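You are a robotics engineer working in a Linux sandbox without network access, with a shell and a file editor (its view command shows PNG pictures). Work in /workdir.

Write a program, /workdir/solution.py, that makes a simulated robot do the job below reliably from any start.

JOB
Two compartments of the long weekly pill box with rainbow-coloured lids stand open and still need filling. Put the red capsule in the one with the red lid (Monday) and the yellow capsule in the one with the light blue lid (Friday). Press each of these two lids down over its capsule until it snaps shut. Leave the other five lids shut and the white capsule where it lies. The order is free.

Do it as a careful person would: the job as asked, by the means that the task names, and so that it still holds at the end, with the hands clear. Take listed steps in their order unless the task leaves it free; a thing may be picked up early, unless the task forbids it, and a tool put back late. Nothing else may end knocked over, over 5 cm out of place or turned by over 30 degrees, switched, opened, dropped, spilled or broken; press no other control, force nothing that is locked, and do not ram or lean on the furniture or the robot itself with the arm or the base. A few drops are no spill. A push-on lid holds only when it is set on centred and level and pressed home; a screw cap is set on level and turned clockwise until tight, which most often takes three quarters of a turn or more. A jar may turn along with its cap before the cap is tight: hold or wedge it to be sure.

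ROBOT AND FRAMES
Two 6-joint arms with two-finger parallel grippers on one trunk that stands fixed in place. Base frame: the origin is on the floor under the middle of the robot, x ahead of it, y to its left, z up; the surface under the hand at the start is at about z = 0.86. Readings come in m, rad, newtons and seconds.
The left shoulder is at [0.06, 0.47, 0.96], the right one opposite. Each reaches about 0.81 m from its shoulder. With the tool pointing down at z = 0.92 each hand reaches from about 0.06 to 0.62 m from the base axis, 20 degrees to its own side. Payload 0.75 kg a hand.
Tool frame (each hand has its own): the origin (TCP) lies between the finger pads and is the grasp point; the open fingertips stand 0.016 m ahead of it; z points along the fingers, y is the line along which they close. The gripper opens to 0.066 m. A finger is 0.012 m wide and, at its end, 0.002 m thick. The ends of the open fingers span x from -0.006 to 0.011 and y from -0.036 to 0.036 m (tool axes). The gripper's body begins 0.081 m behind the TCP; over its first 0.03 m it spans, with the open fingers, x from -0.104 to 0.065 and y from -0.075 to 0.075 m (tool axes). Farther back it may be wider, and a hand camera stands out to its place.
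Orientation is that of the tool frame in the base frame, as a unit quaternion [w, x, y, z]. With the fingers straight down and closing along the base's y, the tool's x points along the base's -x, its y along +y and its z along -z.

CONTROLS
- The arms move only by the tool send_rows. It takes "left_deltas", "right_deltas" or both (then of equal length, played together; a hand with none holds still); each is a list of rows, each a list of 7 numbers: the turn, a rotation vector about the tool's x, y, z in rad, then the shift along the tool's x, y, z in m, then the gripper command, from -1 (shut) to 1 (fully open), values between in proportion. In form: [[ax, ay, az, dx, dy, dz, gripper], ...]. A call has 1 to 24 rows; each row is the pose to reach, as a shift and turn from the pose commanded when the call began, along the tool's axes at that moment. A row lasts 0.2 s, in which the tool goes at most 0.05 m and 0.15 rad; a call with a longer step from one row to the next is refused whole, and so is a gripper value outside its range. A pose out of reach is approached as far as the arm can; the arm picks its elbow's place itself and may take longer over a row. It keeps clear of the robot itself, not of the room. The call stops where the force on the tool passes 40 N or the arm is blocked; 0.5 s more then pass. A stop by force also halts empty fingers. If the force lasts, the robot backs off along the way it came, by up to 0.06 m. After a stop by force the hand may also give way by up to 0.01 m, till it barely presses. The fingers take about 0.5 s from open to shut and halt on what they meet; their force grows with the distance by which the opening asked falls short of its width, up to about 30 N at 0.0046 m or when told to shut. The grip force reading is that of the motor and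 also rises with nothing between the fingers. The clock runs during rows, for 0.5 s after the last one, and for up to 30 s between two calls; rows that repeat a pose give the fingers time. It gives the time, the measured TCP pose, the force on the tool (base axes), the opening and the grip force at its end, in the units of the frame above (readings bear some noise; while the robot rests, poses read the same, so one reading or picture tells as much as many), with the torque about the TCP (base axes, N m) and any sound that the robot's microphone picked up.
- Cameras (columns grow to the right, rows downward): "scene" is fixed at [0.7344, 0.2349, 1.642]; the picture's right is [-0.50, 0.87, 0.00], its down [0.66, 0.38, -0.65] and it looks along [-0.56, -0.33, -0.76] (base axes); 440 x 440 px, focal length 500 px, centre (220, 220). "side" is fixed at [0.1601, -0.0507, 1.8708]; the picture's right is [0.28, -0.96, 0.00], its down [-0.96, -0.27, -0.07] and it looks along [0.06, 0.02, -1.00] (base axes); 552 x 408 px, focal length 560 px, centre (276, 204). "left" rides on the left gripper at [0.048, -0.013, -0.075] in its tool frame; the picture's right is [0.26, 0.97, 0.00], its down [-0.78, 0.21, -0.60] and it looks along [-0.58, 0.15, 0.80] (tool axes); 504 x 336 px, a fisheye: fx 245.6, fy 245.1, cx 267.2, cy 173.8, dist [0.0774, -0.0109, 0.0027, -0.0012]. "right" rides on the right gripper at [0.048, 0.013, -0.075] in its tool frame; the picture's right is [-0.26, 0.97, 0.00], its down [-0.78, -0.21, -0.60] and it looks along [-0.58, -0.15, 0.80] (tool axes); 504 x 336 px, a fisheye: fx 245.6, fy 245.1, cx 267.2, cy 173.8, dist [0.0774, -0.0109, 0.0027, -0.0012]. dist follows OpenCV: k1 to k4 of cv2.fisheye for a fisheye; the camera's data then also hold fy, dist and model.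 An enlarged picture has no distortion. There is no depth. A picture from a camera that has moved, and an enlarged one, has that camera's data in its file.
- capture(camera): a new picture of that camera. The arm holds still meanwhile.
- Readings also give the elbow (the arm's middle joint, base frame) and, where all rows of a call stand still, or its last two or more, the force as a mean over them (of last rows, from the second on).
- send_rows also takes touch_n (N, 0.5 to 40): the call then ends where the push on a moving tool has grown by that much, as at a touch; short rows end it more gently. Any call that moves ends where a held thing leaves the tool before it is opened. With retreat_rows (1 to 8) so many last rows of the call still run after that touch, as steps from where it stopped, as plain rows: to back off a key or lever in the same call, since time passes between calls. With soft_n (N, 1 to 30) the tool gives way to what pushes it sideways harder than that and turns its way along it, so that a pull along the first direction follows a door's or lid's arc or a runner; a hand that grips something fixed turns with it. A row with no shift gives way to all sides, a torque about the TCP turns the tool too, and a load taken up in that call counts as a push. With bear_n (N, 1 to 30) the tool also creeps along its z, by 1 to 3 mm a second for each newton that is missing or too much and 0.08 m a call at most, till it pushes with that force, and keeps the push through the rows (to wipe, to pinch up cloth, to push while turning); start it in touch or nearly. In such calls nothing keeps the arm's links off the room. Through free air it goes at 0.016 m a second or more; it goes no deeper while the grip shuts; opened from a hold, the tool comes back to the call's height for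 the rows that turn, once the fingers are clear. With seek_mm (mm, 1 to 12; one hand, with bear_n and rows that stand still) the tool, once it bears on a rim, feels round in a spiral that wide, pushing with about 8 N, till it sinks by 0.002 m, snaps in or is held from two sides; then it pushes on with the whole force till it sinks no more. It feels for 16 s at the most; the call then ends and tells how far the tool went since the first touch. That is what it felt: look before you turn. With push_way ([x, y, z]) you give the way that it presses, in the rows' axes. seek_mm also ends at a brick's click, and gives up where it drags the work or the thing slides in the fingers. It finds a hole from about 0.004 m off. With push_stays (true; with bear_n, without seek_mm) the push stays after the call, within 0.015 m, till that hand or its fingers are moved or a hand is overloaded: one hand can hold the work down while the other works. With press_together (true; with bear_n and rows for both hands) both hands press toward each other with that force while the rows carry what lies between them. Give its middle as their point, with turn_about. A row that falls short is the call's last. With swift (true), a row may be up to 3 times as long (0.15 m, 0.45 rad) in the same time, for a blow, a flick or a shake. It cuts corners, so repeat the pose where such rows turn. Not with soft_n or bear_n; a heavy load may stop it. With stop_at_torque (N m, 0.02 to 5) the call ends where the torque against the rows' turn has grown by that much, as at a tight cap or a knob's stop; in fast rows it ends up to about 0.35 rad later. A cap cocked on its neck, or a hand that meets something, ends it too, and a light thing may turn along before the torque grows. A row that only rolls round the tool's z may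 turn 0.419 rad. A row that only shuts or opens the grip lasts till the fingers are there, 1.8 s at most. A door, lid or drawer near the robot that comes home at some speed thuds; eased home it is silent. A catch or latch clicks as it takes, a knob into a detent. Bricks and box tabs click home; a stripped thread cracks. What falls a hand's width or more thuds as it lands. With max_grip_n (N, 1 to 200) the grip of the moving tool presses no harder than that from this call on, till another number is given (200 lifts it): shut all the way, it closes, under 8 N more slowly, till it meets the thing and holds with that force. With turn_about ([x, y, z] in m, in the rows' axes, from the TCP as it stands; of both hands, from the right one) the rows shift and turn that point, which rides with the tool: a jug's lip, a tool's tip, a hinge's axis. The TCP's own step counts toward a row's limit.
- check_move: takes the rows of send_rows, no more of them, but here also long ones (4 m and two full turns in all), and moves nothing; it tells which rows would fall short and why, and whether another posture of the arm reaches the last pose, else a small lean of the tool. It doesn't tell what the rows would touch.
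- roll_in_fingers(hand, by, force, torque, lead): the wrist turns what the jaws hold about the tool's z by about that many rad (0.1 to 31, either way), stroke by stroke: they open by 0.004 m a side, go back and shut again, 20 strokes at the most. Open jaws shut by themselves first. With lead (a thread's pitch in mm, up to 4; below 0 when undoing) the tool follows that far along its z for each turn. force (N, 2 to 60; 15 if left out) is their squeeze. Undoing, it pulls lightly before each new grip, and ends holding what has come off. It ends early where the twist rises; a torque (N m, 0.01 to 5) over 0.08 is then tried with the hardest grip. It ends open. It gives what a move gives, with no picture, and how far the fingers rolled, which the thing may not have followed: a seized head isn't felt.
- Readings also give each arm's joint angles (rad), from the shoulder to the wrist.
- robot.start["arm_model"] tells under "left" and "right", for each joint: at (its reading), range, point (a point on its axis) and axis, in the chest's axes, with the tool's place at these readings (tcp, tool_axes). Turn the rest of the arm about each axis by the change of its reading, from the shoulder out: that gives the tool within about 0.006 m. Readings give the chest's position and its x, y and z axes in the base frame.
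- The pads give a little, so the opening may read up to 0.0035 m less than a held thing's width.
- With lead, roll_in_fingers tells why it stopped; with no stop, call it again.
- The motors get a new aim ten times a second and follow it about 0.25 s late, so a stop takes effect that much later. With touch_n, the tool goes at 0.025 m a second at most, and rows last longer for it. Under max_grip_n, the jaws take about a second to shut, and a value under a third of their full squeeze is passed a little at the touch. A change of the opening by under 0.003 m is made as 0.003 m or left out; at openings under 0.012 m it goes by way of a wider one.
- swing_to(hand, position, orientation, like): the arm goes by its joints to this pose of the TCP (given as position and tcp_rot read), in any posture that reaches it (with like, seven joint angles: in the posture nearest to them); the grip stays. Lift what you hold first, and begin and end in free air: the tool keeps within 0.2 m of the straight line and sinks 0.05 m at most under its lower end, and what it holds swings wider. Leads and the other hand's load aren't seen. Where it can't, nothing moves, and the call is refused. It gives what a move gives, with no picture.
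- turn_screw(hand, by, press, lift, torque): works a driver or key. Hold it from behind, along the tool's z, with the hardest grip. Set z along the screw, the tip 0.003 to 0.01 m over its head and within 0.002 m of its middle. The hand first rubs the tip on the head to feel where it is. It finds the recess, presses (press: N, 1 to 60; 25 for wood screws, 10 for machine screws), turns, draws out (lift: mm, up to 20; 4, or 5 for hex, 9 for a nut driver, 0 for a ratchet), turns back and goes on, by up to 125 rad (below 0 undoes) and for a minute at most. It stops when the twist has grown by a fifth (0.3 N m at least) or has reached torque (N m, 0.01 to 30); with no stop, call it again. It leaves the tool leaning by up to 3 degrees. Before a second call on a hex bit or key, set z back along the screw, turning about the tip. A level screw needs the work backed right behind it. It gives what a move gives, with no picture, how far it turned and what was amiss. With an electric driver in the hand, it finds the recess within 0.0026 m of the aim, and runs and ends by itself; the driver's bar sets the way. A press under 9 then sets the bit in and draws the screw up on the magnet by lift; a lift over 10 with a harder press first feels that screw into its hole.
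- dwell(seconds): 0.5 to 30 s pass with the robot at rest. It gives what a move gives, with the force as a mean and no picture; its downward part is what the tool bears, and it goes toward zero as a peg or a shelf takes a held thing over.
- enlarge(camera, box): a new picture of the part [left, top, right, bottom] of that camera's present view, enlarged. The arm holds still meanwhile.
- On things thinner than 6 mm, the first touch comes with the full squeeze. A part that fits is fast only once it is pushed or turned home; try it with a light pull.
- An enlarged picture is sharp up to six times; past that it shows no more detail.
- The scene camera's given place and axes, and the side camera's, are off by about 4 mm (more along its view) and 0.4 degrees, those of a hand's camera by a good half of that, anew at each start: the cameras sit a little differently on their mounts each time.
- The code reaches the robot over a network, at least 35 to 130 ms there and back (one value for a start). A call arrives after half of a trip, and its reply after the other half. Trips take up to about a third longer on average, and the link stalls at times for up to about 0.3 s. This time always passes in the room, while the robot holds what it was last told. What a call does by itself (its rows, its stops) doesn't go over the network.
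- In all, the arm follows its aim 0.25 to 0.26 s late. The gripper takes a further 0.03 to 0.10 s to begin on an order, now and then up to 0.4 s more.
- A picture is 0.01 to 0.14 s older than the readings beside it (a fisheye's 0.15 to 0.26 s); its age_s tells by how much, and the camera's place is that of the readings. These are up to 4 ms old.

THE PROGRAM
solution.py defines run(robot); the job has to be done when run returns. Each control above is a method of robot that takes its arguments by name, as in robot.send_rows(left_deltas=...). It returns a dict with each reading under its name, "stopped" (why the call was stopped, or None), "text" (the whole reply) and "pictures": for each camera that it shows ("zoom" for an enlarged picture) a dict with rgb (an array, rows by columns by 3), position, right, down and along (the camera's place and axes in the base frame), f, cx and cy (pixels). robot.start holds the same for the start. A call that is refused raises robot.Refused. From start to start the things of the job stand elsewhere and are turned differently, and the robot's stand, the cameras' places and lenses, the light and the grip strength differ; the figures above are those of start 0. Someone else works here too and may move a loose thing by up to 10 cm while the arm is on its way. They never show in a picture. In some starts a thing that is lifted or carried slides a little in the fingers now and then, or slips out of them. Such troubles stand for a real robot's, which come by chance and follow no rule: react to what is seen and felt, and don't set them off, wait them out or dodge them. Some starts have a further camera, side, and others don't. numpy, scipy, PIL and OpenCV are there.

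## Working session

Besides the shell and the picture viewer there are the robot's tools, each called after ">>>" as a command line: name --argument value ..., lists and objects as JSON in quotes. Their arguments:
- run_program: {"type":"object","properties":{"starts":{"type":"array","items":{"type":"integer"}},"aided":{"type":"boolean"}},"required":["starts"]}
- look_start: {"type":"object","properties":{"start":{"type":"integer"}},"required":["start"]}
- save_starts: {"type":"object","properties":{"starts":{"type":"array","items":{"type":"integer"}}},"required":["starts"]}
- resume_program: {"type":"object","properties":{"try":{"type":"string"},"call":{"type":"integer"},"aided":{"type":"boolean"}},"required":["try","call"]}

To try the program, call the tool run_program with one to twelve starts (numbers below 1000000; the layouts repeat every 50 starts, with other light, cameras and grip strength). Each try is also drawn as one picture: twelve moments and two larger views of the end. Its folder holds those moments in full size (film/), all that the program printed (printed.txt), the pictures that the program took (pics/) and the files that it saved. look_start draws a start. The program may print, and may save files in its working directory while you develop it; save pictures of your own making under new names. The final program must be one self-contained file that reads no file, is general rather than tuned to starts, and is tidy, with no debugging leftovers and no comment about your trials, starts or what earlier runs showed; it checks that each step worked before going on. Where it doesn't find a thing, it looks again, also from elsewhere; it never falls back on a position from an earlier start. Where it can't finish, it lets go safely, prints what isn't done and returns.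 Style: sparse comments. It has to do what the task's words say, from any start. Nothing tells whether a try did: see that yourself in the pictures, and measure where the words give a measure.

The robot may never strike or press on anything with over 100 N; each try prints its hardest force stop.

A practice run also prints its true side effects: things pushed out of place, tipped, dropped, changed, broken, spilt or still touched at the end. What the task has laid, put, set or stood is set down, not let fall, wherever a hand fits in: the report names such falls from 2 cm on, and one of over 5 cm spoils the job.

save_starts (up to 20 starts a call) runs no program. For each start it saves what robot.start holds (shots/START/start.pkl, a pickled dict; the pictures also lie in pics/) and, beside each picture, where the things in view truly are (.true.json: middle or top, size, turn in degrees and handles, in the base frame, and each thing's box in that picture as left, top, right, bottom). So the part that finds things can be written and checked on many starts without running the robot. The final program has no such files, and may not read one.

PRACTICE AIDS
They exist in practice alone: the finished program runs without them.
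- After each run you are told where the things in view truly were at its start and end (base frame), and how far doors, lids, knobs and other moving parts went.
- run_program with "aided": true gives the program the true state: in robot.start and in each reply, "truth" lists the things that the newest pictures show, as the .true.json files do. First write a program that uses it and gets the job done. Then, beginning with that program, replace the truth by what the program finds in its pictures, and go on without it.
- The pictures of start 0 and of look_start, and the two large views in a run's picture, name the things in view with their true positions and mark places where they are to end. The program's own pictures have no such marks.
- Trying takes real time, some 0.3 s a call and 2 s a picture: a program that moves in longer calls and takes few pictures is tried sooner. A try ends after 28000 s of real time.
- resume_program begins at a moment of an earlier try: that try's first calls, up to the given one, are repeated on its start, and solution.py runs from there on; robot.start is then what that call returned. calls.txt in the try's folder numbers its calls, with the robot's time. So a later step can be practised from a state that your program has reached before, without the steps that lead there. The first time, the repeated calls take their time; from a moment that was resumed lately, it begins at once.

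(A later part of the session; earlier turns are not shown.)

```bash
cd /workdir; cat > dev/tr.sh <<'E'
#!/bin/bash
# tr.sh RUN [from-call] [to-call]: compact trace
f=$(ls -d /workdir/runs/$1* | head -1)/trace.txt
awk -v a=${2:-0} -v b=${3:-99999} '/^#[0-9]/{n=substr($1,2)+0} n>=a&&n<=b' $f | sed -E 's/ F \[[^]]*\]//; s/ +/ /g; s/\[ /[/g; s/ t[0-9]+\.[0-9] / /' | cut -c1-150
E
chmod +x dev/tr.sh; dev/tr.sh 010_start1 | grep -v 'box support' | awk '/err/{split($0,a,"err"); print; next} {print}' | head -230 | grep -v ' to \[250' | cut -c1-110
```

```text
== box [432.5 -74.6 860. ] 121.8
 #6 f546 [494.6 260. ] q0.90
 #7 f2420 [494.8 260.3] q0.92
 #7 f503 [498.9 246.8] q0.96
 #8 f3032 [499.1 247. ] q0.84
== survey red (array([494.8, 260.3, 863.7]), 69, 0.92)
#10 l to [450.7 231.5 955. ] err [-5.8 -18.8 0.9] w 0.0559
#11 l to [450.7 231.5 955. ] err [-1.8 -0.6 -2.6] w 0.0559
 plan 4.5 [-123. 15. 30.]
 truth iron [496. 262. 864.] y-131.0 t0 monlid 120.0 fish [368. -252. 864.] y-75.0 t0 frilid 120.0 week [434. 
#12 spot [486.1 257.5 863.7] rel [-7.4 -6.8 99.3] 75 len 16.7 q 0.88
#13 l to [472.5 248.8 900. ] err [1.5 -0.8 2.4] w 0.0211
#14 l to [472.5 248.8 900. ] err [0.3 0.4 -0.2] w 0.0211
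#15 spot [488.1 260.6 863.7] rel [-2.8 -3. 40.6] 76 len 17.2 q 0.90
#16 l to [488.1 260.6 875. ] err [-0.8 -0.9 -0. ] w 0.0211
#17 spot [489.5 262.2 863.7] rel [-2.7 -2.4 11.2] 74 len 17.3 q 0.92
#18 l to [489.5 262.2 857. ] err [0.6 -2.3 4.5] w 0.0216
#19 grip 0 w 0.0067 f 16.7
#20 l to [437.1 226.4 955. ] err [-1.2 2.8 -4.5] w 0.0067
== done pick 
#21 l to [320. 60. 955.] err [-0.1 1. 1.2] w 0.0067
 plan 0.0 [-116. 0. 0.]
#22 l to [320. 60. 874.7] err [0.6 -3.9 2.6] w 0.0067
#23 l to [320. 60. 874.7] err [0.1 0.8 -0.9] w 0.0067
#24 l to [320. 60. 861.] err [-0.1 -1.8 3.8] w 0.007
#25 grip 0.02 w 0.02 f 0.0
#26 l to [319.6 59. 955. ] err [-1.3 0.4 -3.5] w 0.02
 truth iron [326. 67. 864.] y-140.0 t27
#27 spot [319.9 59.5 863.7] rel [0.1 2.8 87.8] 62 len 18.6 q 0.98
#30 r to [306.4 33.6 955. ] err [-4.7 4.3 -9.5] w 0.0559
#31 r to [306.4 33.6 955. ] err [0.4 -0.4 -3.8] w 0.0559
 plan 0.8 [62. 0. -20.]
#32 spot [327.2 62.2 863.7] rel [-3.5 -5. 94.2] 57 len 19.0 q 0.93
#33 r to [323.1 54.2 900. ] err [0.6 0.7 1.1] w 0.0211
#34 spot [327.5 64.4 863.7] rel [3.1 1. 38.7] 58 len 19.4 q 0.91
#35 r to [327.5 64.4 875. ] err [-0.3 -1.3 -1.2] w 0.0211
#36 spot [326.8 64.4 863.7] rel [2.5 1. 9.9] 59 len 19.9 q 0.94
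#37 r to [326.8 64.4 857. ] err [-0.3 -0.4 4.5] w 0.0208
#38 grip 0 w 0.007 f 16.3
#39 r to [309.8 35.3 955. ] err [0.5 0.6 0. ] w 0.0073
== done pick 
== done relay 
#41 r to [458.8 -138.4 955. ] err [-0.5 -0.2 0.6] w 0.0073
 plan 14.8 [-148. 20. 10.]
 truth iron [455. -138. 955.] y21.0 t44
#42 box [437.9 -73.1 861.6] 119.7 off 4.6 skew [1. 0.2 0. ]
#43 r to [462.5 -138.3 955. ] err [-0.2 0.1 -0.3] w 0.0073
 plan 10.8 [-150. 20. 10.]
#44 r to [482.6 -151.3 896.6] err [0.1 -0.2 0.1] w 0.0073
 truth iron [479. -151. 896.] y20.0 t45
#45 box [437.4 -72.2 860.9] 119.7 off 1.4 skew [0.6 0.3 -0. ]
#46 r to [482. -150.3 888.9] err [0.4 -0.3 -0.2] w 0.0073
#47 r to [482. -150.3 871.9] err [1.1 0.2 5. ] w 0.0073
 !insert: Trouble the capsule doesn't go in
Monday: the capsule doesn't go in
#48 r to [455.1 -131.2 955. ] err [-0.4 0.4 -0.1] w 0.0073
#49 r to [461.7 -137.1 955. ] err [-1.3 1.2 1.8] w 0.0073
 plan 12.2 [-150. 20. 10.]
 truth iron [457. -135. 956.] y20.0 t44 monlid 120.0 frilid 120.0
#50 box [437.7 -72.8 861.6] 119.7 off 1.0 skew [0.7 0.5 -0. ]
#51 r to [462.3 -138. 955. ] err [-0.4 -0.3 -0.9] w 0.0073
 plan 10.8 [-150. 20. 10.]
#52 r to [482.3 -151. 896.6] err [-0. -0.1 0.2] w 0.0073
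 truth iron [479. -151. 894.] y20.0 t46
#53 box [437.5 -72.2 860.9] 120.0 off 1.3 skew [0.6 0.4 -0. ]
#54 r to [482.6 -150.2 888.9] err [0.8 0.1 -0.3] w 0.0073
#55 r to [482.6 -150.2 871.9] err [-0.4 -1.2 1.7] w 0.0073
#56 grip 0.0125 w 0.0119 f 0.1
#57 r to [459. -134.4 955. ] err [-0.9 1.2 -0.8] w 0.0124
== done insert 
#58 grip 0.055 w 0.0545 f 0.1
 truth iron [483. -152. 867.] y12.0 t9 monlid 120.0 frilid 120.0 week [433. -68. 871.] y121.0 t0
#59 box [435.9 -69.3 861.6] 119.5 off 4.0 skew [0.6 0.6 -0. ]
 lies in True
#60 r to [413.6 -155.1 955. ] err [-0.4 -1.7 2.7] w 0.0545
 plan 17.3 [120. -30. 20.]
#61 box [436.3 -70.7 861.8] 119.4 off 1.7 skew [-0.1 1.1 -0. ]
#62 r to [414. -156.5 955. ] err [-1. 0. -1.3] w 0.0346
 plan 16.9 [119. -30. 20.]
#63 r to [458.2 -161.6 892.6] err [0.2 -1.1 0.2] w 0.0246
#64 box [436.3 -69.2 862.2] 119.4 off 1.5 skew [-0.2 1.1 -0. ]
#65 r to [458.2 -160.2 893.1] err [0.2 -1.1 -0.5] w 0.0246
#66 grip 0.0036400192430926107 w 0.003 f 0.0
#67 r to [463. -157.5 894.5] err [1.4 1.2 -1.2] w 0.0032
#68 grip 0.02364001924309261 w 0.0232 f 0.0
#69 r to [457.6 -134.1 955. ] err [0.2 2.8 -0.8] w 0.0232
== done swing_lid 
#70 r to [467.4 -137.7 955. ] err [-1.9 -1.6 -1.2] w 0.0551
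 plan 3.1 [149. -10. 20.]
 truth iron [485. -151. 867.] y12.0 t9 monlid 88.3 frilid 120.0 week [434. -67. 871.] y122.0 t0
#71 box [436.8 -68.7 860.2] 120.2 off 3.1 skew [0. 0.8 -0. ]
 lid angle 0 86
#72 r to [468.1 -136.7 955. ] err [-1.7 -1. 0.7] w 0.0321
 plan 3.0 [150. -10. 20.]
#73 r to [446.7 -167.1 947.2] err [0.1 0.6 0.7] w 0.0003
#74 r to [446.7 -167.1 922.2] err [0.6 -0.5 3.3] w 0.0003
#75 r to [446.7 -167.1 922.2] err [-0.6 -0.9 -1.2] w 0.0003
#76 r to [495.4 -138.7 888.1] err [0.7 -0.3 1.3] w 0.0003
#77 r to [495.4 -138.7 883.1] err [2.5 0.8 6. ] w 0.0003
#78 press 4 tip [498. -138. 888.9] clicks 0
#79 press 8 tip [496.3 -138.3 887.4] clicks 1
#80 r to [467.6 -137.2 955. ] err [0.3 -0.7 -3. ] w 0.0003
== done press_lid True
#81 r to [468.1 -136.7 955. ] err [-0.8 -0.4 -1.6] w 0.0554
 plan 3.0 [150. -10. 20.]
 truth iron [485. -150. 867.] y13.0 t9 monlid 0.0 frilid 120.0 week [434. -66. 871.] y122.0 t0
#82 box [436.5 -67.6 860.6] 120.9 off 2.3 skew [0.2 0.6 -0. ]
 lid angle 0 26
#83 r to [468.7 -135.2 955. ] err [0.3 0.8 0. ] w 0.0305
 plan 3.0 [151. -10. 20.]
#84 r to [447.5 -165.9 947.6] err [0.1 0.2 2.6] w 0.0
#85 r to [447.5 -165.9 922.6] err [1.2 -0.2 1.5] w 0.0
#86 r to [495.9 -136.9 888.5] err [-1. -0.3 -0.4] w 0.0
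#87 r to [495.9 -136.9 883.5] err [0.5 0.2 3.6] w 0.0
#88 press 4 tip [496.5 -136.7 887. ] clicks 1
#89 press 8 tip [496.1 -136.8 886.8] clicks 1
#90 press 12 tip [495. -137. 886.4] clicks 1
#91 press 17 tip [492.9 -137.1 886.3] clicks 1
#92 press 22 tip [490.4 -137.3 886. ] clicks 1
#93 press 27 tip [486.5 -137.4 885.7] clicks 1
#94 r to [464.6 -141.1 955. ] err [-1. 1. -2.4] w 0.0
== done press_lid False
#95 r to [468.7 -135.2 955. ] err [0.2 0.3 -0.7] w 0.0551
 plan 3.0 [151. -10. 20.]
 truth iron [474. -149. 867.] y12.0 t9 monlid -0.0 frilid 120.0 week [425. -64. 871.] y121.0 t0
#96 box [427.7 -65.1 861.1] 119.5 off 11.7 skew [0.3 0.5 -0. ]
 lid angle 0 22
#97 r to [458.5 -133.5 955. ] err [1. -0.8 0.8] w 0.0259
 plan 3.0 [150. -10. 20.]
#98 r to [436.4 -163.6 948.1] err [0.3 0.6 1.2] w 0.0
#99 r to [436.4 -163.6 923.1] err [0.8 -0.4 3.1] w 0.0
#100 r to [436.4 -163.6 923.1] err [-0.4 -0.8 -1.1] w 0.0
#101 r to [485.4 -135.8 889.1] err [-1.4 0. -1.5] w 0.0
#102 r to [485.4 -135.8 884.1] err [-0.3 0.7 3.2] w 0.0
#103 press 4 tip [485.2 -135.3 887.3] clicks 1
#104 press 8 tip [485. -135.3 887.1] clicks 1
#105 press 12 tip [483.4 -135.7 886.7] clicks 1
#106 press 17 tip [480.3 -135.9 886.4] clicks 1
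#107 press 22 tip [477.5 -136.2 885.8] clicks 1
#108 press 27 tip [473.3 -135.9 885.4] clicks 1
#109 r to [453.1 -138.1 955. ] err [-1.7 0.6 -3.2] w 0.0
== done press_lid False
#110 r to [458.5 -133.5 955. ] err [0.9 -0.4 -0. ] w 0.0554
 plan 3.0 [150. -10. 20.]
 truth iron [461. -148. 867.] y10.0 t9 monlid -0.0 frilid 120.0 week [414. -62. 871.] y119.0 t0
#111 box [418. -62.9 860.5] 117.6 off 13.5 skew [0.3 0.4 -0. ]
 lid angle 0 20
#112 r to [446.2 -132.3 955. ] err [0.4 -0.4 0. ] w 0.0273
 plan 3.0 [148. -10. 20.]
#113 r to [423.4 -161.7 947.5] err [0.6 1. 1.6] w 0.0008
#114 r to [423.4 -161.7 922.5] err [-0.9 -0.6 0.7] w 0.0008
#115 r to [473.3 -135.5 888.4] err [0.4 -0.5 -0.6] w 0.0008
#116 r to [473.3 -135.5 883.4] err [1.5 0. 4.3] w 0.0008
#117 press 4 tip [474.7 -135.5 887.4] clicks 1
#118 press 8 tip [474.4 -135.9 887.2] clicks 1
#119 press 12 tip [473.5 -136.3 887. ] clicks 1
#120 press 17 tip [471.9 -136.4 886.6] clicks 1
#121 press 22 tip [468.5 -137.1 886.1] clicks 1
#122 press 27 tip [464.7 -137.1 885.7] clicks 1
#123 r to [443.9 -138.4 955. ] err [0.4 -0.4 0.4] w 0.0008
== done press_lid False
#124 r to [446.2 -132.3 955. ] err [-0.1 0.5 -1.3] w 0.0548
 plan 3.0 [148. -10. 20.]
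 truth iron [451. -148. 867.] y8.0 t9 monlid -0.0 frilid 120.0 week [406. -60. 871.] y118.0 t0
#125 box [409.7 -61.4 860.9] 116.0 off 11.5 skew [0.4 0.5 -0. ]
 lid angle 0 18
#126 r to [436.2 -131.5 955. ] err [-0.5 -1. 1.2] w 0.0297
 plan 3.0 [146. -10. 20.]
#127 r to [412.3 -160.2 947.9] err [0.6 1.4 0.9] w 0.0
#128 r to [412.3 -160.2 922.9] err [-0.3 0.5 0. ] w 0.0
#129 r to [462.9 -135.5 888.9] err [-1.4 -3.1 -1.1] w 0.0
#130 r to [462.9 -135.5 883.9] err [0.7 -0.7 3.6] w 0.0
#131 press 4 tip [464. -135.7 887.2] clicks 1
#132 press 8 tip [463.6 -135.8 887.1] clicks 1
#133 press 12 tip [462.3 -136.4 887. ] clicks 1
#134 press 17 tip [460.4 -136.8 886.8] clicks 1
#135 press 22 tip [455.8 -136.7 886.1] clicks 1
#136 press 27 tip [451.5 -136.9 885.5] clicks 1
#137 r to [431.8 -138. 955. ] err [-0.9 -1.3 -1.9] w 0.0
== done press_lid False
Monday: it doesn't snap shut
== box [396.4 -59.6 860. ] 116.7
 #143 f546 [366.7 -254.3] q0.81
 #144 f2420 [366.7 -254.6] q0.75
 #144 f503 [372.7 -261.7] q0.94
 #145 f3032 [372.5 -261.7] q0.93
== survey yellow (array([372.5, -261.7, 863.7]), 130, 0.93)
#146 r to [372.5 -261.7 955. ] err [-1.5 4.9 -0.5] w 0.0554
 plan 0.4 [-50. 0. 0.]
 truth iron [440. -145. 867.] y7.0 t9 monlid -0.0 frilid 120.0 week [398. -57. 871.] y116.0 t0
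#147 spot [368. -255.2 863.7] rel [5. -0.8 90.8] 128 len 18.0 q 0.96
#148 r to [367.8 -254.7 900. ] err [1.9 -0.7 -0.5] w 0.0203
#149 r to [367.8 -254.7 900. ] err [-0.9 -1.1 -0.4] w 0.0203
#150 spot [368.5 -254.6 863.7] rel [0.5 2.5 35.8] 126 len 18.7 q 0.96
#151 r to [368.5 -254.6 875. ] err [-0.1 0.2 1. ] w 0.0203
#152 spot [368.8 -254.1 863.7] rel [0.1 0.6 12.2] 127 len 19.3 q 0.96
#153 r to [368.8 -254.1 857. ] err [0.5 0.3 3. ] w 0.0211
#154 grip 0 w 0.0135 f 8.2
#155 grip 0.02 w 0.02 f 0.0
 !pick: Trouble the fingers missed the yellow capsule
Friday: the fingers missed the yellow capsule
#156 r to [366.1 -254. 955. ] err [0.4 0.1 -2.1] w 0.02
== box [396.4 -59.6 860. ] 116.7
 #161 f546 [364.6 -256. ] q0.87
 #162 f2420 [364.1 -256.1] q0.75
 #162 f503 [369.9 -263.3] q0.94
 #163 f3032 [370. -263.2] q0.93
== survey yellow (array([370. , -263.2, 863.7]), 134, 0.93)
#164 r to [370. -263.2 955. ] err [-2. 4. -2.6] w 0.0548
 plan 0.4 [-46. 0. 0.]
 truth fish [365. -254. 864.] y-65.0 t45
#165 spot [365.6 -256.8 863.7] rel [5.4 0.9 88.6] 131 len 18.4 q 0.96
#166 r to [365.4 -256.2 900. ] err [-0.2 -0.2 0. ] w 0.02
#167 spot [366.2 -256.3 863.7] rel [0.3 1.2 36.3] 130 len 19.2 q 0.96
#168 r to [366.2 -256.3 875. ] err [1.6 0.4 -0.2] w 0.02
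#169 spot [366.4 -255.6 863.7] rel [1.4 -0.7 11.1] 130 len 19.2 q 0.97
#170 r to [366.4 -255.6 857. ] err [-0.1 -0.2 3.3] w 0.0205
#171 grip 0 w 0.0073 f 9.2
#172 r to [363.6 -254.7 955. ] err [-0. -0.6 -1.1] w 0.007
== done pick 
#174 r to [382.9 -32.8 955. ] err [-0.9 0.5 -2.9] w 0.0073
 plan 2.8 [-153. 0. 0.]
 truth fish [381. -30. 956.] y-163.0 t59
#175 box [397.5 -59.9 860.4] 114.5 off 3.8 skew [1. 0.6 -0. ]
#176 r to [385.1 -32.6 955. ] err [-0.4 0.7 0.1] w 0.0073
```

```bash
cd /workdir; ls; ls runs; wc -l dev/src/*; cat dev/build.sh; cat dev/src/a_see.py
```

```text
__pycache__
dev
pics
runs
shots
solution.py
start0
003_start0
004_start0
004_start2
005_start2
006_start0
007_start0
008_start0
009_start0
010_start0
010_start1
  363 dev/src/a_see.py
  156 dev/src/b_arm.py
  164 dev/src/c_plan.py
  277 dev/src/d_job.py
  120 dev/src/z_debug.py
 1080 total
#!/bin/bash
cd /workdir/dev/src
if [ "$1" = final ]; then cat a_see.py b_arm.py c_plan.py d_job.py > ../../solution.py
else cat a_see.py b_arm.py c_plan.py d_job.py z_debug.py "$@" > ../../solution.py; fi
python3 -m py_compile ../../solution.py && wc -l ../../solution.py
"""Put two capsules into a weekly pill box and snap their lids shut."""
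from collections import namedtuple
from itertools import combinations, product

import cv2
import numpy as np
from scipy.optimize import least_squares
from scipy.spatial.transform import Rotation

COUNTER = 0.86
UP = np.array([0.0, 0.0, 1.0])
TIP = np.array([0.003, 0.0, 0.016])  # middle of the fingertips, tool axes
FULL_OPENING = 0.066

# Box axes: x along the week, y toward the hinges, z up from the counter.
PITCH = 0.030
RIM, LID_TOP = 0.022, 0.024
HINGE = np.array([0.0, 0.0205, 0.023])
LID_SIZE = np.array([[-0.0138, 0.001], [0.0138, 0.0467]])
LID_HUES = np.array([4, 31, 54, 105, 199, 232, 275])
FILLED_DAYS = (1, 2, 3, 5, 6)
CAPSULE_LENGTH, CAPSULE_RADIUS = 0.0187, 0.0037

Dose = namedtuple("Dose", "colour hue name day")
DOSES = (Dose("red", 4, "Monday", 0), Dose("yellow", 46, "Friday", 4))
Capsule = namedtuple("Capsule", "centre yaw length quality")


class Trouble(Exception):
    pass


def norm(vectors):
    return np.linalg.norm(vectors, axis=-1)


def turn(vector):
    return cv2.Rodrigues(np.asarray(vector, float))[0]


def turn_vector(matrix):
    return Rotation.from_matrix(matrix).as_rotvec()


def heading(vector):
    return np.arctan2(vector[1], vector[0])


def wrap(angle, period=2 * np.pi):
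    return (angle + period / 2) % period - period / 2


def grid(*axes):
    return np.array(list(product(*axes)), float)


# ---------------------------------------------------------------- seeing

class View:
    """A picture, white-balanced on the counter, with its camera."""

    def __init__(self, picture, origin=None, axes=None):
        self.origin = np.array(picture["position"]) if origin is None else origin
        self.axes = np.array([picture[k] for k in ("right", "down", "along")]) if axes is None else axes
        self.focal = np.array([picture["f"], picture.get("fy", picture["f"])])
        self.middle = np.array([picture["cx"], picture["cy"]]) - 0.5
        self.dist = picture["dist"] if picture.get("model") == "fisheye" else None
        rgb = picture["rgb"].astype(np.float32) / 255
        some = rgb[::3, ::3].reshape(-1, 3)
        grey = some[(some.min(1) > 0.6 * some.max(1)) & (some.max(1) < 0.98)]
        if len(grey) > 200:
            bright = grey[grey.max(1) >= np.percentile(grey.max(1), 65)]
            rgb /= np.median(bright / bright.mean(1, keepdims=True), axis=0)
        self.hue, self.saturation, self.value = cv2.split(cv2.cvtColor(rgb, cv2.COLOR_RGB2HSV))
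        red, green, blue = cv2.split(rgb)
        self.chroma = np.dstack([red - (green + blue) / 2, 0.866 * (green - blue)])

    def bend(self, angle):
        return 1 + np.polyval([*self.dist[::-1], 0], angle ** 2)

    def project(self, points):
        local = (points - self.origin) @ self.axes.T
        if self.dist is None:
            scale = 1 / np.maximum(local[..., 2], 1e-3)
        else:
            radius = norm(local[..., :2]) + 1e-12
            angle = np.minimum(np.arctan2(radius, local[..., 2]), 1.6)
            scale = angle * self.bend(angle) / radius
        return local[..., :2] * scale[..., None] * self.focal + self.middle

    def rays(self, pixels):
        flat = (pixels - self.middle) / self.focal
        depth = np.ones(flat.shape[:-1])
        if self.dist is not None:
            angle = radius = norm(flat) + 1e-12
            for _ in range(8):
                angle = radius / self.bend(angle)
            depth = radius / np.tan(angle)
        return np.concatenate([flat, depth[..., None]], axis=-1) @ self.axes

    def on_level(self, pixels, z):
        rays = self.rays(pixels)
        return self.origin + rays * ((z - self.origin[2]) / np.minimum(rays[..., 2:], -1e-3))

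    def pixels_per_metre(self, point):
        return self.focal[0] / norm(point - self.origin)

    def sample(self, image, pixels, smooth=True):
        flat = pixels.reshape(-1, pixels.shape[-2], 2).astype(np.float32)
        values = cv2.remap(image, flat, None, cv2.INTER_LINEAR if smooth else cv2.INTER_NEAREST)
        return values.reshape(pixels.shape[:-1] + image.shape[2:])

    def inside(self, pixels, margin=4):
        return np.all((pixels > margin) & (pixels < np.array(self.value.shape[::-1]) - 1 - margin), axis=-1)

    def tinted(self, hue, saturation=0.2, spread=11):
        return (np.abs(wrap(self.hue - hue, 360)) < spread) & (self.saturation > saturation) & (self.value > 0.1)

    def lid_mask(self, day):
        warm = day < 3
        return self.tinted(LID_HUES[day], 0.33 if warm else 0.17, 11 if warm else 17)


def blobs(mask, least):
    count, labels, stats, _ = cv2.connectedComponentsWithStats(mask.astype(np.uint8))
    for label in range(1, count):
        left, top, width, height, area = stats[label]
        if area >= least:
            rows, columns = np.nonzero(labels[top:top + height, left:left + width] == label)
            yield np.column_stack([columns + left, rows + top]).astype(float)


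def find_edges(view, points, along, inward, reach, strength):
    """Look across model edges for the steepest fall of strength(pixels)."""
    start = view.project(points)
    tangent = view.project(points + 0.001 * along) - start
    normal = tangent[:, ::-1] * [1, -1] / norm(tangent)[:, None]
    normal *= np.sign(np.sum(normal * (start - view.project(points + inward)), axis=1))[:, None]
    reach = np.ceil(reach)
    steps = np.arange(-reach - 1, reach + 1.1, 0.5)
    profile = strength(start[:, None] + normal[:, None] * steps[:, None])
    fall, steps = profile[:, :-4] - profile[:, 4:], steps[2:-2]
    best = np.clip(np.argmax(fall * (1 - 0.5 * (steps / reach) ** 2), axis=1), 1, len(steps) - 2)
    before, peak, after = (fall[np.arange(len(best)), best + k] for k in (-1, 0, 1))
    shift = 0.25 * (before - after) / np.minimum(before - 2 * peak + after, -1e-6)
    return start + normal * (steps[best] + np.clip(shift, -0.5, 0.5))[:, None], normal, peak


def fit_edges(view, points, pixels, normals, pivot, motion, spread, tolerance):
    """Robustly fit a small turn about pivot and a shift that lay the points on their edges."""
    def misses(scaled):
        moved = (points - pivot) @ turn(scaled[:3] * spread[:3]).T + pivot + scaled[3:] * spread[3:]
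        return np.r_[np.sum((view.project(moved) - pixels) * normals, axis=1) / tolerance, scaled]

    def loss(squares):
        cauchy = np.array([np.log1p(squares), 1 / (1 + squares), -1 / (1 + squares) ** 2])
        cauchy[:, -6:] = squares[-6:], np.ones(6), np.zeros(6)
        return cauchy

    fit = least_squares(misses, motion / spread, loss=loss, max_nfev=25)
    return fit.x * spread, np.abs(fit.fun[:-6]) * tolerance


def finger_outline(opening):
    """Points on the fingers' visible edges, with each edge's direction and its way inward."""
    points, along, inward = [], [], []
    for side in (-1, 1):
        for start, way, lengths in (([-0.0015, 0, 0.016], [-0.33, 0.082, -1], np.linspace(0.003, 0.026, 10)),
                                    ([-0.0015, 0, 0.016], [1, 0, 0], np.linspace(0.0025, 0.0075, 6)),
                                    ([0.0083, 0.0018, 0.016], [0.214, 0.393, -1], np.linspace(0.003, 0.026, 10))):
            for length in lengths:
                point = np.add(start, np.multiply(way, length)) + [0, opening / 2, 0]
                points.append(point * [1, side, 1])
                along.append(np.multiply(way, [1, side, 1]))
                inward.append((np.array([0.003, opening / 2 + 0.003, 0.005]) - point) * [1, side, 1])
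    return np.array(points), np.array(along), np.array(inward)


def camera_on_fingers(view, opening):
    """The true place and axes of a hand camera (view in tool axes), from the fingers' outline."""
    points, along, inward = finger_outline(opening)
    spread, motion = np.array([0.005] * 3 + [0.003] * 3), np.zeros(6)
    for reach in (13, 9, 5, 3):
        moved = (points - view.origin) @ turn(motion[:3]).T + view.origin + motion[3:]
        pixels, normals, contrast = find_edges(view, moved, along, inward, reach,
                                               lambda at: -np.minimum(view.sample(view.value, at), 0.6))
        good = contrast > 0.06
        motion, misses = fit_edges(view, points[good], pixels[good], normals[good], view.origin,
                                   motion, spread, max(reach / 4, 0.8))
    if np.sum(misses < 1) < 36:
        return None
    return view.origin - turn(motion[:3]).T @ motion[3:], view.axes @ turn(motion[:3])


class Box:
    def __init__(self, origin, axes, support=0):
        self.origin, self.axes, self.support = origin, axes, support
        self.yaw = heading(axes[:, 0])

    def place(self, points, day=3):
        return (np.asarray(points) + [(day - 3) * PITCH, 0, 0]) @ self.axes.T + self.origin

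    def local(self, points, day=3):
        return (points - self.origin) @ self.axes - [(day - 3) * PITCH, 0, 0]


def on_lid(spots, angle=0.0):
    """Spots (across, out from the hinge) of a lid's top face, in its compartment's axes."""
    spots = np.asarray(spots, float)
    axes = np.array([[1, 0, 0], [0, -np.cos(angle), np.sin(angle)]])
    return HINGE + spots @ axes + 0.0008 * np.array([0, np.sin(angle), np.cos(angle)])


LID_SPOTS = grid(np.linspace(-0.012, 0.012, 5), np.linspace(0.003, 0.045, 8))


def spot_box(view, guess):
    """A rough level pose of the box, from the colours of the five shut lids."""
    level = COUNTER + LID_TOP
    labels = np.zeros(view.value.shape, np.uint8)
    labels[view.value > 0.22] = 9
    patches = []
    for day in FILLED_DAYS:
        mask = view.lid_mask(day)
        labels[mask] = day
        for pixels in blobs(mask, 15):
            spots = view.on_level(pixels[::1 + len(pixels) // 300], level)
            centre = spots.mean(0)
            if 0.1 < centre[0] < 0.62 and abs(centre[1]) < 0.55 and 0.004 < norm(spots.std(0)) < 0.03:
                patches.append((day, centre))
    poses = [[*(centre - guess.place([0, -0.003, 0], day) + guess.origin)[:2], guess.yaw] for day, centre in patches if guess]
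    for (first, here), (second, there) in combinations(patches, 2):
        gap = (second - first) * PITCH
        if gap and abs(norm(there - here) - gap) < 0.01 + 0.15 * gap:
            yaw = heading(there - here)
            centre = (here + there) / 2 - turn(yaw * UP) @ [((first + second) / 2 - 3) * PITCH, -0.003, 0]
            poses.append([*centre[:2], yaw])
    if not poses:
        return None
    model = np.concatenate([on_lid(LID_SPOTS) + [(day - 3) * PITCH, 0, 0] for day in FILLED_DAYS])
    wanted = np.repeat(FILLED_DAYS, len(LID_SPOTS))

    def scores(tried):
        x, y, yaw = tried.T[..., None]
        flat = (model[:, 0] + 1j * model[:, 1]) * np.exp(1j * yaw) + x + 1j * y
        pixels = view.project(np.stack([flat.real, flat.imag, np.full(flat.shape, level)], axis=-1))
        seen = view.sample(labels, pixels, smooth=False)
        return np.sum((seen == wanted) - 0.3 * ((seen != wanted) & (seen > 0)), axis=1)

    poses = np.array(poses)
    pose = poses[np.argmax(scores(poses))]
    for step in (0.004, 0.004, 0.004, 0.002, 0.002, 0.002, 0.001, 0.001):
        tried = pose + grid(*[(0, -step, step)] * 3) * [1, 1, 12]
        pose = tried[np.argmax(scores(tried))]
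    if scores(pose[None])[0] < 22:
        return None
    return Box(np.array([*pose[:2], COUNTER]), turn(pose[2] * UP))


def lid_outlines():
    points, along, inward, days = [], [], [], []
    for day, axis, end, share in product(FILLED_DAYS, (0, 1), (0, 1), np.linspace(0.1, 0.9, 9)):
        spot = LID_SIZE[0] + share * (LID_SIZE[1] - LID_SIZE[0])
        spot[axis] = LID_SIZE[end, axis]
        points.append(on_lid(spot) + [(day - 3) * PITCH, 0, -0.0003])
        along.append(np.eye(3)[1 - axis])
        inward.append(0.1 * (on_lid(LID_SIZE.mean(0)) - on_lid(spot)))
        days.append(day)
    return np.array(points), np.array(along), np.array(inward), np.array(days)


LID_OUTLINES = lid_outlines()


def find_box(view, guess=None, tilt=0.001):
    """The box's pose fitted to its lids' edges; tilt is how far off level the view may be."""
    rough = spot_box(view, guess)
    if rough is None:
        return None
    points, along, inward, days = LID_OUTLINES
    points, along, inward = rough.place(points), along @ rough.axes.T, inward @ rough.axes.T
    tint = np.exp(-1j * np.radians(LID_HUES[days]))[:, None]

    def strength(pixels):
        colour = view.sample(view.chroma, pixels) @ [1, 1j] * tint
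        return np.maximum(colour.real - np.maximum(np.abs(colour.imag) - 0.2 * colour.real, 0), 0)

    pivot = points[np.argmin(norm(view.project(points) - view.middle))]
    scale = view.pixels_per_metre(pivot)
    spread, motion = np.array([tilt, tilt, 0.1, 0.01, 0.01, 0.15 * tilt]), np.zeros(6)
    for reach in (0.006, 0.005, 0.004, 0.003, 0.002, 0.0015):
        moved = (points - pivot) @ turn(motion[:3]).T + pivot + motion[3:]
        pixels, normals, contrast = find_edges(view, moved, along, inward, 1.5 + reach * scale, strength)
        within, beyond = (view.sample(view.value, pixels + k * normals) for k in (-3, 4))
        good = (contrast > 0.035) & view.inside(pixels) & (beyond > 0.3 * within)
        if good.sum() < 25:
            return None
        motion, misses = fit_edges(view, points[good], pixels[good], normals[good], pivot,
                                   motion, spread, max(reach * scale / 4, 0.7))
    support = int(np.sum(misses < 1))
    if support < max(25, 0.5 * good.sum()):
        return None
    spin = turn(motion[:3])
    return Box(spin @ (rough.origin - pivot) + pivot + motion[3:], spin @ rough.axes, support)


def lid_angle(view, box, day):
    """How far a lid stands open, or None if the view doesn't show it."""
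    angles = np.radians(np.arange(0, 126, 2))
    pixels = view.project(np.array([box.place(on_lid(LID_SPOTS, angle), day) for angle in angles]))
    mask = view.lid_mask(day)
    share = view.sample(mask.astype(np.float32), pixels).mean(axis=1)
    covered = np.array([cv2.contourArea(cv2.convexHull(outline.astype(np.float32))) for outline in pixels])
    best = np.argmax(share ** 3 * covered ** 0.5)
    return angles[best] if share[best] > 0.6 else None


def find_capsules(view, dose, level=COUNTER + CAPSULE_RADIUS):
    """Capsule-sized blobs of the dose's colour that lie on a bare, pale surface, best first."""
    found = []
    core = view.tinted(dose.hue, 0.5, 12)
    mask = cv2.morphologyEx(view.tinted(dose.hue, 0.4, 13).astype(np.uint8), cv2.MORPH_CLOSE, np.ones((3, 3)))
    for pixels in blobs(mask, 6):
        columns, rows = pixels.astype(int).T
        if core[rows, columns].mean() < 0.3 or not view.inside(pixels, 1).all():
            continue
        spots = view.on_level(cv2.convexHull(pixels.astype(np.float32))[:, 0].astype(float), level)
        shape = cv2.moments((spots[:, :2] * 1000).astype(np.float32))
        if shape["m00"] < 15:
            continue
        centre = np.array([shape["m10"] / shape["m00"] / 1000, shape["m01"] / shape["m00"] / 1000, level])
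        if not (0.15 < centre[0] < 0.66 and abs(centre[1]) < 0.65):
            continue
        sight = centre - view.origin
        slant = CAPSULE_RADIUS * 1000 * sight[:2] / sight[2]
        spread = np.array([[shape["mu20"], shape["mu11"]], [shape["mu11"], shape["mu02"]]]) / shape["m00"]
        way = np.linalg.eigh(spread - 0.27 * np.outer(slant, slant))[1][:, 1]
        blur = 1 / view.pixels_per_metre(centre)
        length, width = np.ptp(spots[:, :2] @ way) + 0.7 * blur, np.ptp(spots[:, :2] @ [-way[1], way[0]]) + 0.7 * blur
        size = max(abs(np.log(length / CAPSULE_LENGTH)), 0.6 * abs(np.log(width / 0.0085)))
        ring = np.linspace(0, 2 * np.pi, 24, endpoint=False)
        reach = np.max(norm(pixels - pixels.mean(0))) * 1.2 + 3
        around = pixels.mean(0) + reach * np.column_stack([np.cos(ring), np.sin(ring)])
        pale = view.sample(view.saturation, around) < 0.36
        lit = view.sample(view.value, around) > 0.2
        if size < 0.45 and np.mean(pale & lit) > 0.6 and len(pixels) > 0.6 * cv2.contourArea(cv2.convexHull(pixels.astype(np.float32))):
            found.append(Capsule(centre, heading(way), length, (1 - size) * np.mean(pale & lit) ** 2))
    return sorted(found, key=lambda capsule: -capsule.quality)


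def lies_in(view, box, dose):
    """Whether the dose's colour shows through the mouth of its compartment."""
    mouth = view.project(box.place(grid(np.linspace(-0.0125, 0.0125, 26), np.linspace(-0.0165, 0.0155, 33), [RIM]), dose.day))
    return view.sample(view.tinted(dose.hue, 0.45, 13).astype(np.float32), mouth).sum() > 25


def clutter(view, spots):
    """The sharpest contrast that the view shows within reach of each spot on the counter."""
    image = np.dstack([view.value, view.chroma])
    detail = norm(cv2.GaussianBlur(image, None, 0.8) - cv2.GaussianBlur(image, None, 3))
    disc = np.array([point for point in grid(*[np.linspace(-0.036, 0.036, 19)] * 2, [0]) if norm(point) < 0.037])
    pixels = view.project(spots[:, None] + disc)
    return np.where(view.inside(pixels), view.sample(detail, pixels), 0.05).max(axis=1)
```

```bash
cd /workdir; cat dev/src/b_arm.py; cat dev/src/z_debug.py
```

```text
# ---------------------------------------------------------------- moving

JOINTS = [0, 1, 3, 4, 5, 6]
WRIST_TO_TIP = TIP + [0, 0, 0.2]
LONGEST_REACH = 0.595
STIFFNESS = np.array([60, 380, 330, 15, 55, 15])  # N m/rad
GRIP_FORCE = 10


def pointing_down(angles):
    """Tool axes for (yaw, roll, pitch); roll tilts the closing line and pitch turns about it."""
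    return Rotation.from_euler("ZXY", angles).as_matrix() * [-1, 1, -1]


class Arm:
    """One arm, steered by its fingertips. It learns how far its joints trail and aims beyond."""

    def __init__(self, robot, name):
        self.robot, self.name, self.side = robot, name, 1 if name == "left" else -1
        model, chest = robot.start["arm_model"][name], np.array(robot.start["chest position"])
        self.zero, self.limits, self.pivots, self.spins = (
            np.array(model[key])[JOINTS] for key in ("at", "range", "point", "axis"))
        self.pivots += chest
        self.spins /= norm(self.spins)[:, None]
        self.shoulder = self.pivots[1]
        self.zero_axes = Rotation.from_matrix(np.transpose(model["tool_axes"])).as_matrix()
        self.zero_tip = model["tcp"] + chest + self.zero_axes @ TIP
        self.read(robot.start)
        self.aim, self.opening = self.joints, FULL_OPENING
        self.way = np.zeros(6)
        self.lag = np.tile([0.0, 1.0], (6, 1))  # each joint's bias and its share of the usual dead band
        self.doubt = np.tile(np.diag([0.008, 0.25]) ** 2, (6, 1, 1))
        self.skew = np.eye(3)
        self.mount = None
        self.clicks = 0

    def read(self, reply):
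        self.reply = reply
        self.axes = Rotation.from_quat(np.roll(reply[f"{self.name}_tcp_rot"], -1)).as_matrix()
        self.tip = reply[f"{self.name}_position"] + self.axes @ TIP
        self.joints = self.inverse(self.tip, self.axes, np.array(reply[f"{self.name}_joint angles"])[JOINTS])
        self.width = reply[f"{self.name}_grip_width"]

    def forward(self, joints):
        spin, shift, lines = np.eye(3), np.zeros(3), []
        for axis, pivot, angle in zip(self.spins, self.pivots, joints - self.zero):
            lines.append((spin @ axis, spin @ pivot + shift))
            step = turn(axis * angle)
            spin, shift = spin @ step, shift + spin @ (pivot - step @ pivot)
        tip = spin @ self.zero_tip + shift
        axes, pivots = np.swapaxes(lines, 0, 1)
        return tip, spin @ self.zero_axes, np.vstack([np.cross(axes, tip - pivots).T, axes.T])

    def inverse(self, tip, axes, joints):
        for _ in range(40):
            here, now, jacobian = self.forward(joints)
            miss = np.r_[tip - here, turn_vector(axes @ now.T)]
            if norm(miss) < 1e-5:
                break
            step = np.linalg.solve(jacobian.T @ jacobian + 1e-6 * np.eye(6), jacobian.T @ miss)
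            joints = joints + step / max(1, np.abs(step).max() / 0.3)
        return joints

    def posture(self, tip, axes, like=None):
        """Elbow-up joint angles for a pose, or None if it is out of range."""
        if like is None:
            swing = wrap(heading(tip - axes @ WRIST_TO_TIP - self.shoulder) - heading(self.pivots[4] - self.shoulder))
            twist = wrap(heading(axes[:, 1]) - heading(self.zero_axes[:, 1]) - swing)
            like = self.zero + np.array([swing, 0, 0, 0, 0, twist]) * self.spins[:, 2]
        joints = wrap(self.inverse(tip, axes, like))
        within = np.all((joints > self.limits[:, 0] + 0.02) & (joints < self.limits[:, 1] - 0.02))
        return joints if within and norm(self.forward(joints)[0] - tip) < 0.001 else None

    def band(self, tip):
        return np.array([0.0035, 0.004 + 0.036 * norm((tip - self.shoulder)[:2]), 0.01, 0.005, 0.005, 0.005])

    def learn(self):
        basis = np.column_stack([np.ones(6), self.way * self.band(self.tip)])
        surprise = self.aim - self.joints - np.sum(basis * self.lag, axis=1)
        spread = np.einsum("jab,jb->ja", self.doubt, basis)
        gain = spread / (np.sum(spread * basis, axis=1) + 0.0015 ** 2)[:, None]
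        self.lag += gain * surprise[:, None]
        self.lag[:, 1] = np.clip(self.lag[:, 1], 0.2, 2)
        self.doubt -= gain[:, :, None] * spread[:, None]

    def play(self, aims, **options):
        """Send joint aims as rows; the robot takes them relative to its last commanded pose."""
        grip = 2 * self.opening / FULL_OPENING - 1
        for first in range(0, len(aims), 24):
            chunk = aims[first:first + 24]
            (tip, axes, _), *poses = map(self.forward, [self.aim, *chunk])
            rows = [[*turn_vector(axes.T @ now), *(here - now @ TIP - tip) @ axes + TIP, grip] for here, now, _ in poses]
            self.read(self.robot.send_rows(**{f"{self.name}_deltas": np.array(rows).tolist()},
                                           max_grip_n=GRIP_FORCE, **options))
            self.aim = chunk[-1]
            self.clicks += "click" in self.reply["text"]
            if self.reply["stopped"]:
                self.aim = self.joints + self.lag[:, 0]
                self.doubt[:, 0, 0] += 0.02 ** 2
                raise Trouble(self.reply["stopped"])

    def follow(self, tips, axes=None, step=0.02, touching=False):
        """Take the fingertips along straight lines through tips while the hand turns to axes."""
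        corners = np.vstack([self.tip, tips])
        axes = self.axes if axes is None else axes
        goal = self.posture(corners[-1], axes)
        if goal is None:
            raise Trouble(f"out of the {self.name} arm's reach")
        gone = np.r_[0, np.cumsum(norm(np.diff(corners, axis=0)) + 1e-9)]
        count = int(max(gone[-1] / step, np.abs(goal - self.joints).max() / 0.1)) + 2
        shares = np.cumsum(np.minimum(np.minimum(np.arange(count) + 0.5, np.arange(count)[::-1] + 0.3), 2))
        aims, turning = [self.aim], self.joints
        for share in shares / shares[-1]:
            tip = np.array([np.interp(share * gone[-1], gone, values) for values in corners.T])
            blend = self.joints + share * (goal - self.joints)
            joints = self.inverse(tip, self.forward(blend)[1], blend)
            moved = np.abs(joints - turning) > 0.001
            self.way, turning = np.where(moved, np.sign(joints - turning), self.way), np.where(moved, joints, turning)
            aim = joints + self.lag[:, 0] + self.lag[:, 1] * self.way * self.band(tip)
            (here, now, _), (there, then, _) = self.forward(aims[-1]), self.forward(aim)
            parts = int(max(norm(there - here) / 0.04, norm(turn_vector(now.T @ then)) / 0.135)) + 1
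            aims.extend(np.linspace(aims[-1], aim, parts + 1)[1:])
        self.doubt += np.diag([0.001 + 0.02 * gone[-1], 0.03]) ** 2
        self.play(aims[1:] + aims[-1:])
        if not touching:
            self.learn()

    def go(self, tip, axes=None, within=0.004, step=0.02):
        axes = self.axes if axes is None else axes
        for _ in range(4):
            self.follow([tip], axes, step)
            if norm(self.tip - tip) < within:
                return
        if norm(self.tip - tip) > within + 0.005:
            raise Trouble(f"the {self.name} hand is held up")

    def press(self, force):
        """Load each joint for a push straight down, so that the fingertips don't wander."""
        torques = -force * self.forward(self.joints)[2][2]
        slack = self.lag[:, 1] * self.band(self.tip) * np.tanh(torques / 0.5)
        self.play(np.linspace(self.aim, self.joints + self.lag[:, 0] + slack + torques / STIFFNESS, 4)[1:])

    def grip(self, opening):
        self.opening = opening
        self.play([self.aim] * 3)

    def calibrate(self, picture):
        given = View(picture)
        origin, axes = (given.origin - self.tip) @ self.axes + TIP, given.axes @ self.axes
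        self.mount = camera_on_fingers(View(picture, origin, axes), self.width) or (origin, axes)

    def look(self):
        picture, axes = self.robot.capture(camera=self.name)["pictures"][self.name], self.skew @ self.axes
        return View(picture, self.tip + axes @ (self.mount[0] - TIP), self.mount[1] @ axes.T)


# ---- development wrapper
import pickle as _pickle, traceback as _tb
np.set_printoptions(precision=1, suppress=True, linewidth=200)
_LOG, _STATE = [], dict(n=0, truth=None, depth=0)


def _mm(v):
    return np.round(np.asarray(v, float) * 1000, 1)


def _wrap(cls, name, show):
    if not hasattr(cls, name):
        return
    inner = getattr(cls, name)

    def outer(self, *a, **k):
        try:
            out = inner(self, *a, **k)
        except Exception as e:
            print(f"   !{name}: {type(e).__name__} {e}")
            raise
        show(self, out, *a, **k)
        return out
    setattr(cls, name, outer)


def _follow(arm, out, tips, *a, **k):
    r = arm.reply
    extra = [l for l in r["text"].splitlines() if not l.startswith(("clock", "left", "right", "chest"))]
    lid = [(t["name"][:3], t["now"]) for t in r.get("truth") or [] if t["name"] in ("monday lid", "friday lid")]
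    print(f"#{_STATE['n']} t{r['clock']} {arm.name[0]} to {_mm(tips[-1])} err {_mm(arm.tip - tips[-1])} F {r[arm.name + '_force']} w {arm.width}", *extra)


def _look(arm, view):
    r = _STATE["reply"]
    _LOG.append(dict(n=_STATE["n"], arm=arm.name, pic=r["pictures"][arm.name], origin=view.origin, axes=view.axes, tip=arm.tip, tool=arm.axes,
                     skew=arm.skew, truth=r.get("truth"), box=None if _STATE["job"].box is None else (_STATE["job"].box.origin, _STATE["job"].box.axes),
                     stack=[f.name for f in _tb.extract_stack() if f.name != "outer"][-4:-1]))
    if r.get("truth"):
        (lambda *a: a[1:] and print(*a))("      truth", *[f"{t['name'][:4]} {_mm(t['centre'])} y{t['yaw']} t{t['tilt']}" if "yaw" in t else f"{t['name'][:3]}lid {t['now']}"
                               for t in r["truth"] if t["name"] in ("iron capsule", "fish oil capsule", "weekly pill box", "monday lid", "friday lid")
                               and _STATE.get(t["name"]) != (_STATE.update({t["name"]: str({k: v for k, v in t.items() if k != "box"})}) or _STATE[t["name"]])])


def _ang(axes):
    return None if axes is None else np.degrees(Rotation.from_matrix(axes * [-1, 1, -1]).as_euler("ZXY")).round()


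_wrap(Arm, "follow", _follow)
_wrap(Arm, "look", _look)
_wrap(Arm, "grip", lambda arm, out, o: print(f"#{_STATE['n']} grip {o} w {arm.width} f {arm.reply[arm.name + '_finger_force']}"))
_wrap(Job, "survey_capsule", lambda job, c, dose: print("== survey", dose.colour, c and (_mm(c.centre), round(np.degrees(c.yaw)), round(float(c.quality), 2))))
_wrap(Job, "survey_box", lambda job, c: print("== box", _mm(job.box.origin), round(np.degrees(job.box.yaw), 1)))


def _wrapf(name, show):
    inner = globals()[name]

    def outer(*a, **k):
        out = inner(*a, **k)
        show(out, *a, **k)
        return out
    globals()[name] = outer


_wrapf("lid_angle", lambda out, view, box, day: print("   lid angle", day, out and round(np.degrees(out))))
_wrapf("lies_in", lambda out, *a: print("   lies in", out))
_wrapf("find_box", lambda out, *a: print("   box support", out and out.support))
_wrapf("find_capsules", lambda out, view, dose, *a: view.dist is None and print(f"   #{_STATE['n']} f{view.focal[0]:.0f}", *[f"{_mm(c.centre[:2])} q{c.quality:.2f}" for c in out[:4]]))
for _name in ("pick", "relay", "insert", "swing_lid", "press_lid"):
    _wrap(Job, _name, lambda job, out, *a, _name=_name: print("== done", _name, out if out is not None else ""))
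_wrap(Job, "spot", lambda job, c, arm, *a: print(f"#{_STATE['n']} spot", _mm(c.centre), "rel", _mm((c.centre - arm.tip) @ arm.axes), round(np.degrees(c.yaw)), f"len {c.length * 1000:.1f} q {c.quality:.2f}"))
_wrap(Job, "see_box", lambda job, off, arm, *a, **k: print(f"#{_STATE['n']} box", _mm(job.box.origin), round(np.degrees(job.box.yaw), 1), "off", off and _mm(off), "skew", np.degrees(turn_vector(arm.skew))))
_wrap(Job, "travel", lambda job, out, plan, *a: print(f"   plan {plan.cost:.1f}", _ang(plan.axes[0])))
_wrap(Arm, "press", lambda arm, out, f: print(f"#{_STATE['n']} press {f} tip {_mm(arm.tip)} F {arm.reply[arm.name + '_force']} clicks {arm.clicks}"))


class _Proxy:
    def __init__(self, robot):
        self._robot, self.start = robot, robot.start
        if globals().get("_NOSIDE"):
            self.start = dict(robot.start, pictures={k: v for k, v in robot.start["pictures"].items() if k != "side"})

    def __getattr__(self, name):
        inner = getattr(self._robot, name)
        if isinstance(inner, type):
            return inner

        def call(*a, **k):
            _STATE["n"] += 1
            _STATE["reply"] = inner(*a, **k)
            return _STATE["reply"]
        return call


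_run, _init = run, Job.__init__


def _job_init(self, robot):
    _STATE["job"] = self
    _init(self, robot)


Job.__init__ = _job_init


def run(robot):
    import contextlib, io
    text = io.StringIO()
    try:
        with contextlib.redirect_stdout(text):
            _run(_Proxy(robot))
    except Exception:
        text.write(_tb.format_exc())
        print(_tb.format_exc()[-150:])
    open("trace.txt", "w").write(text.getvalue())
    print(*[l[:150] for l in text.getvalue().splitlines() if not l.startswith(("#", " ", "="))][-8:], sep="\n")
    _pickle.dump(_LOG, open("log.pkl", "wb"))
```

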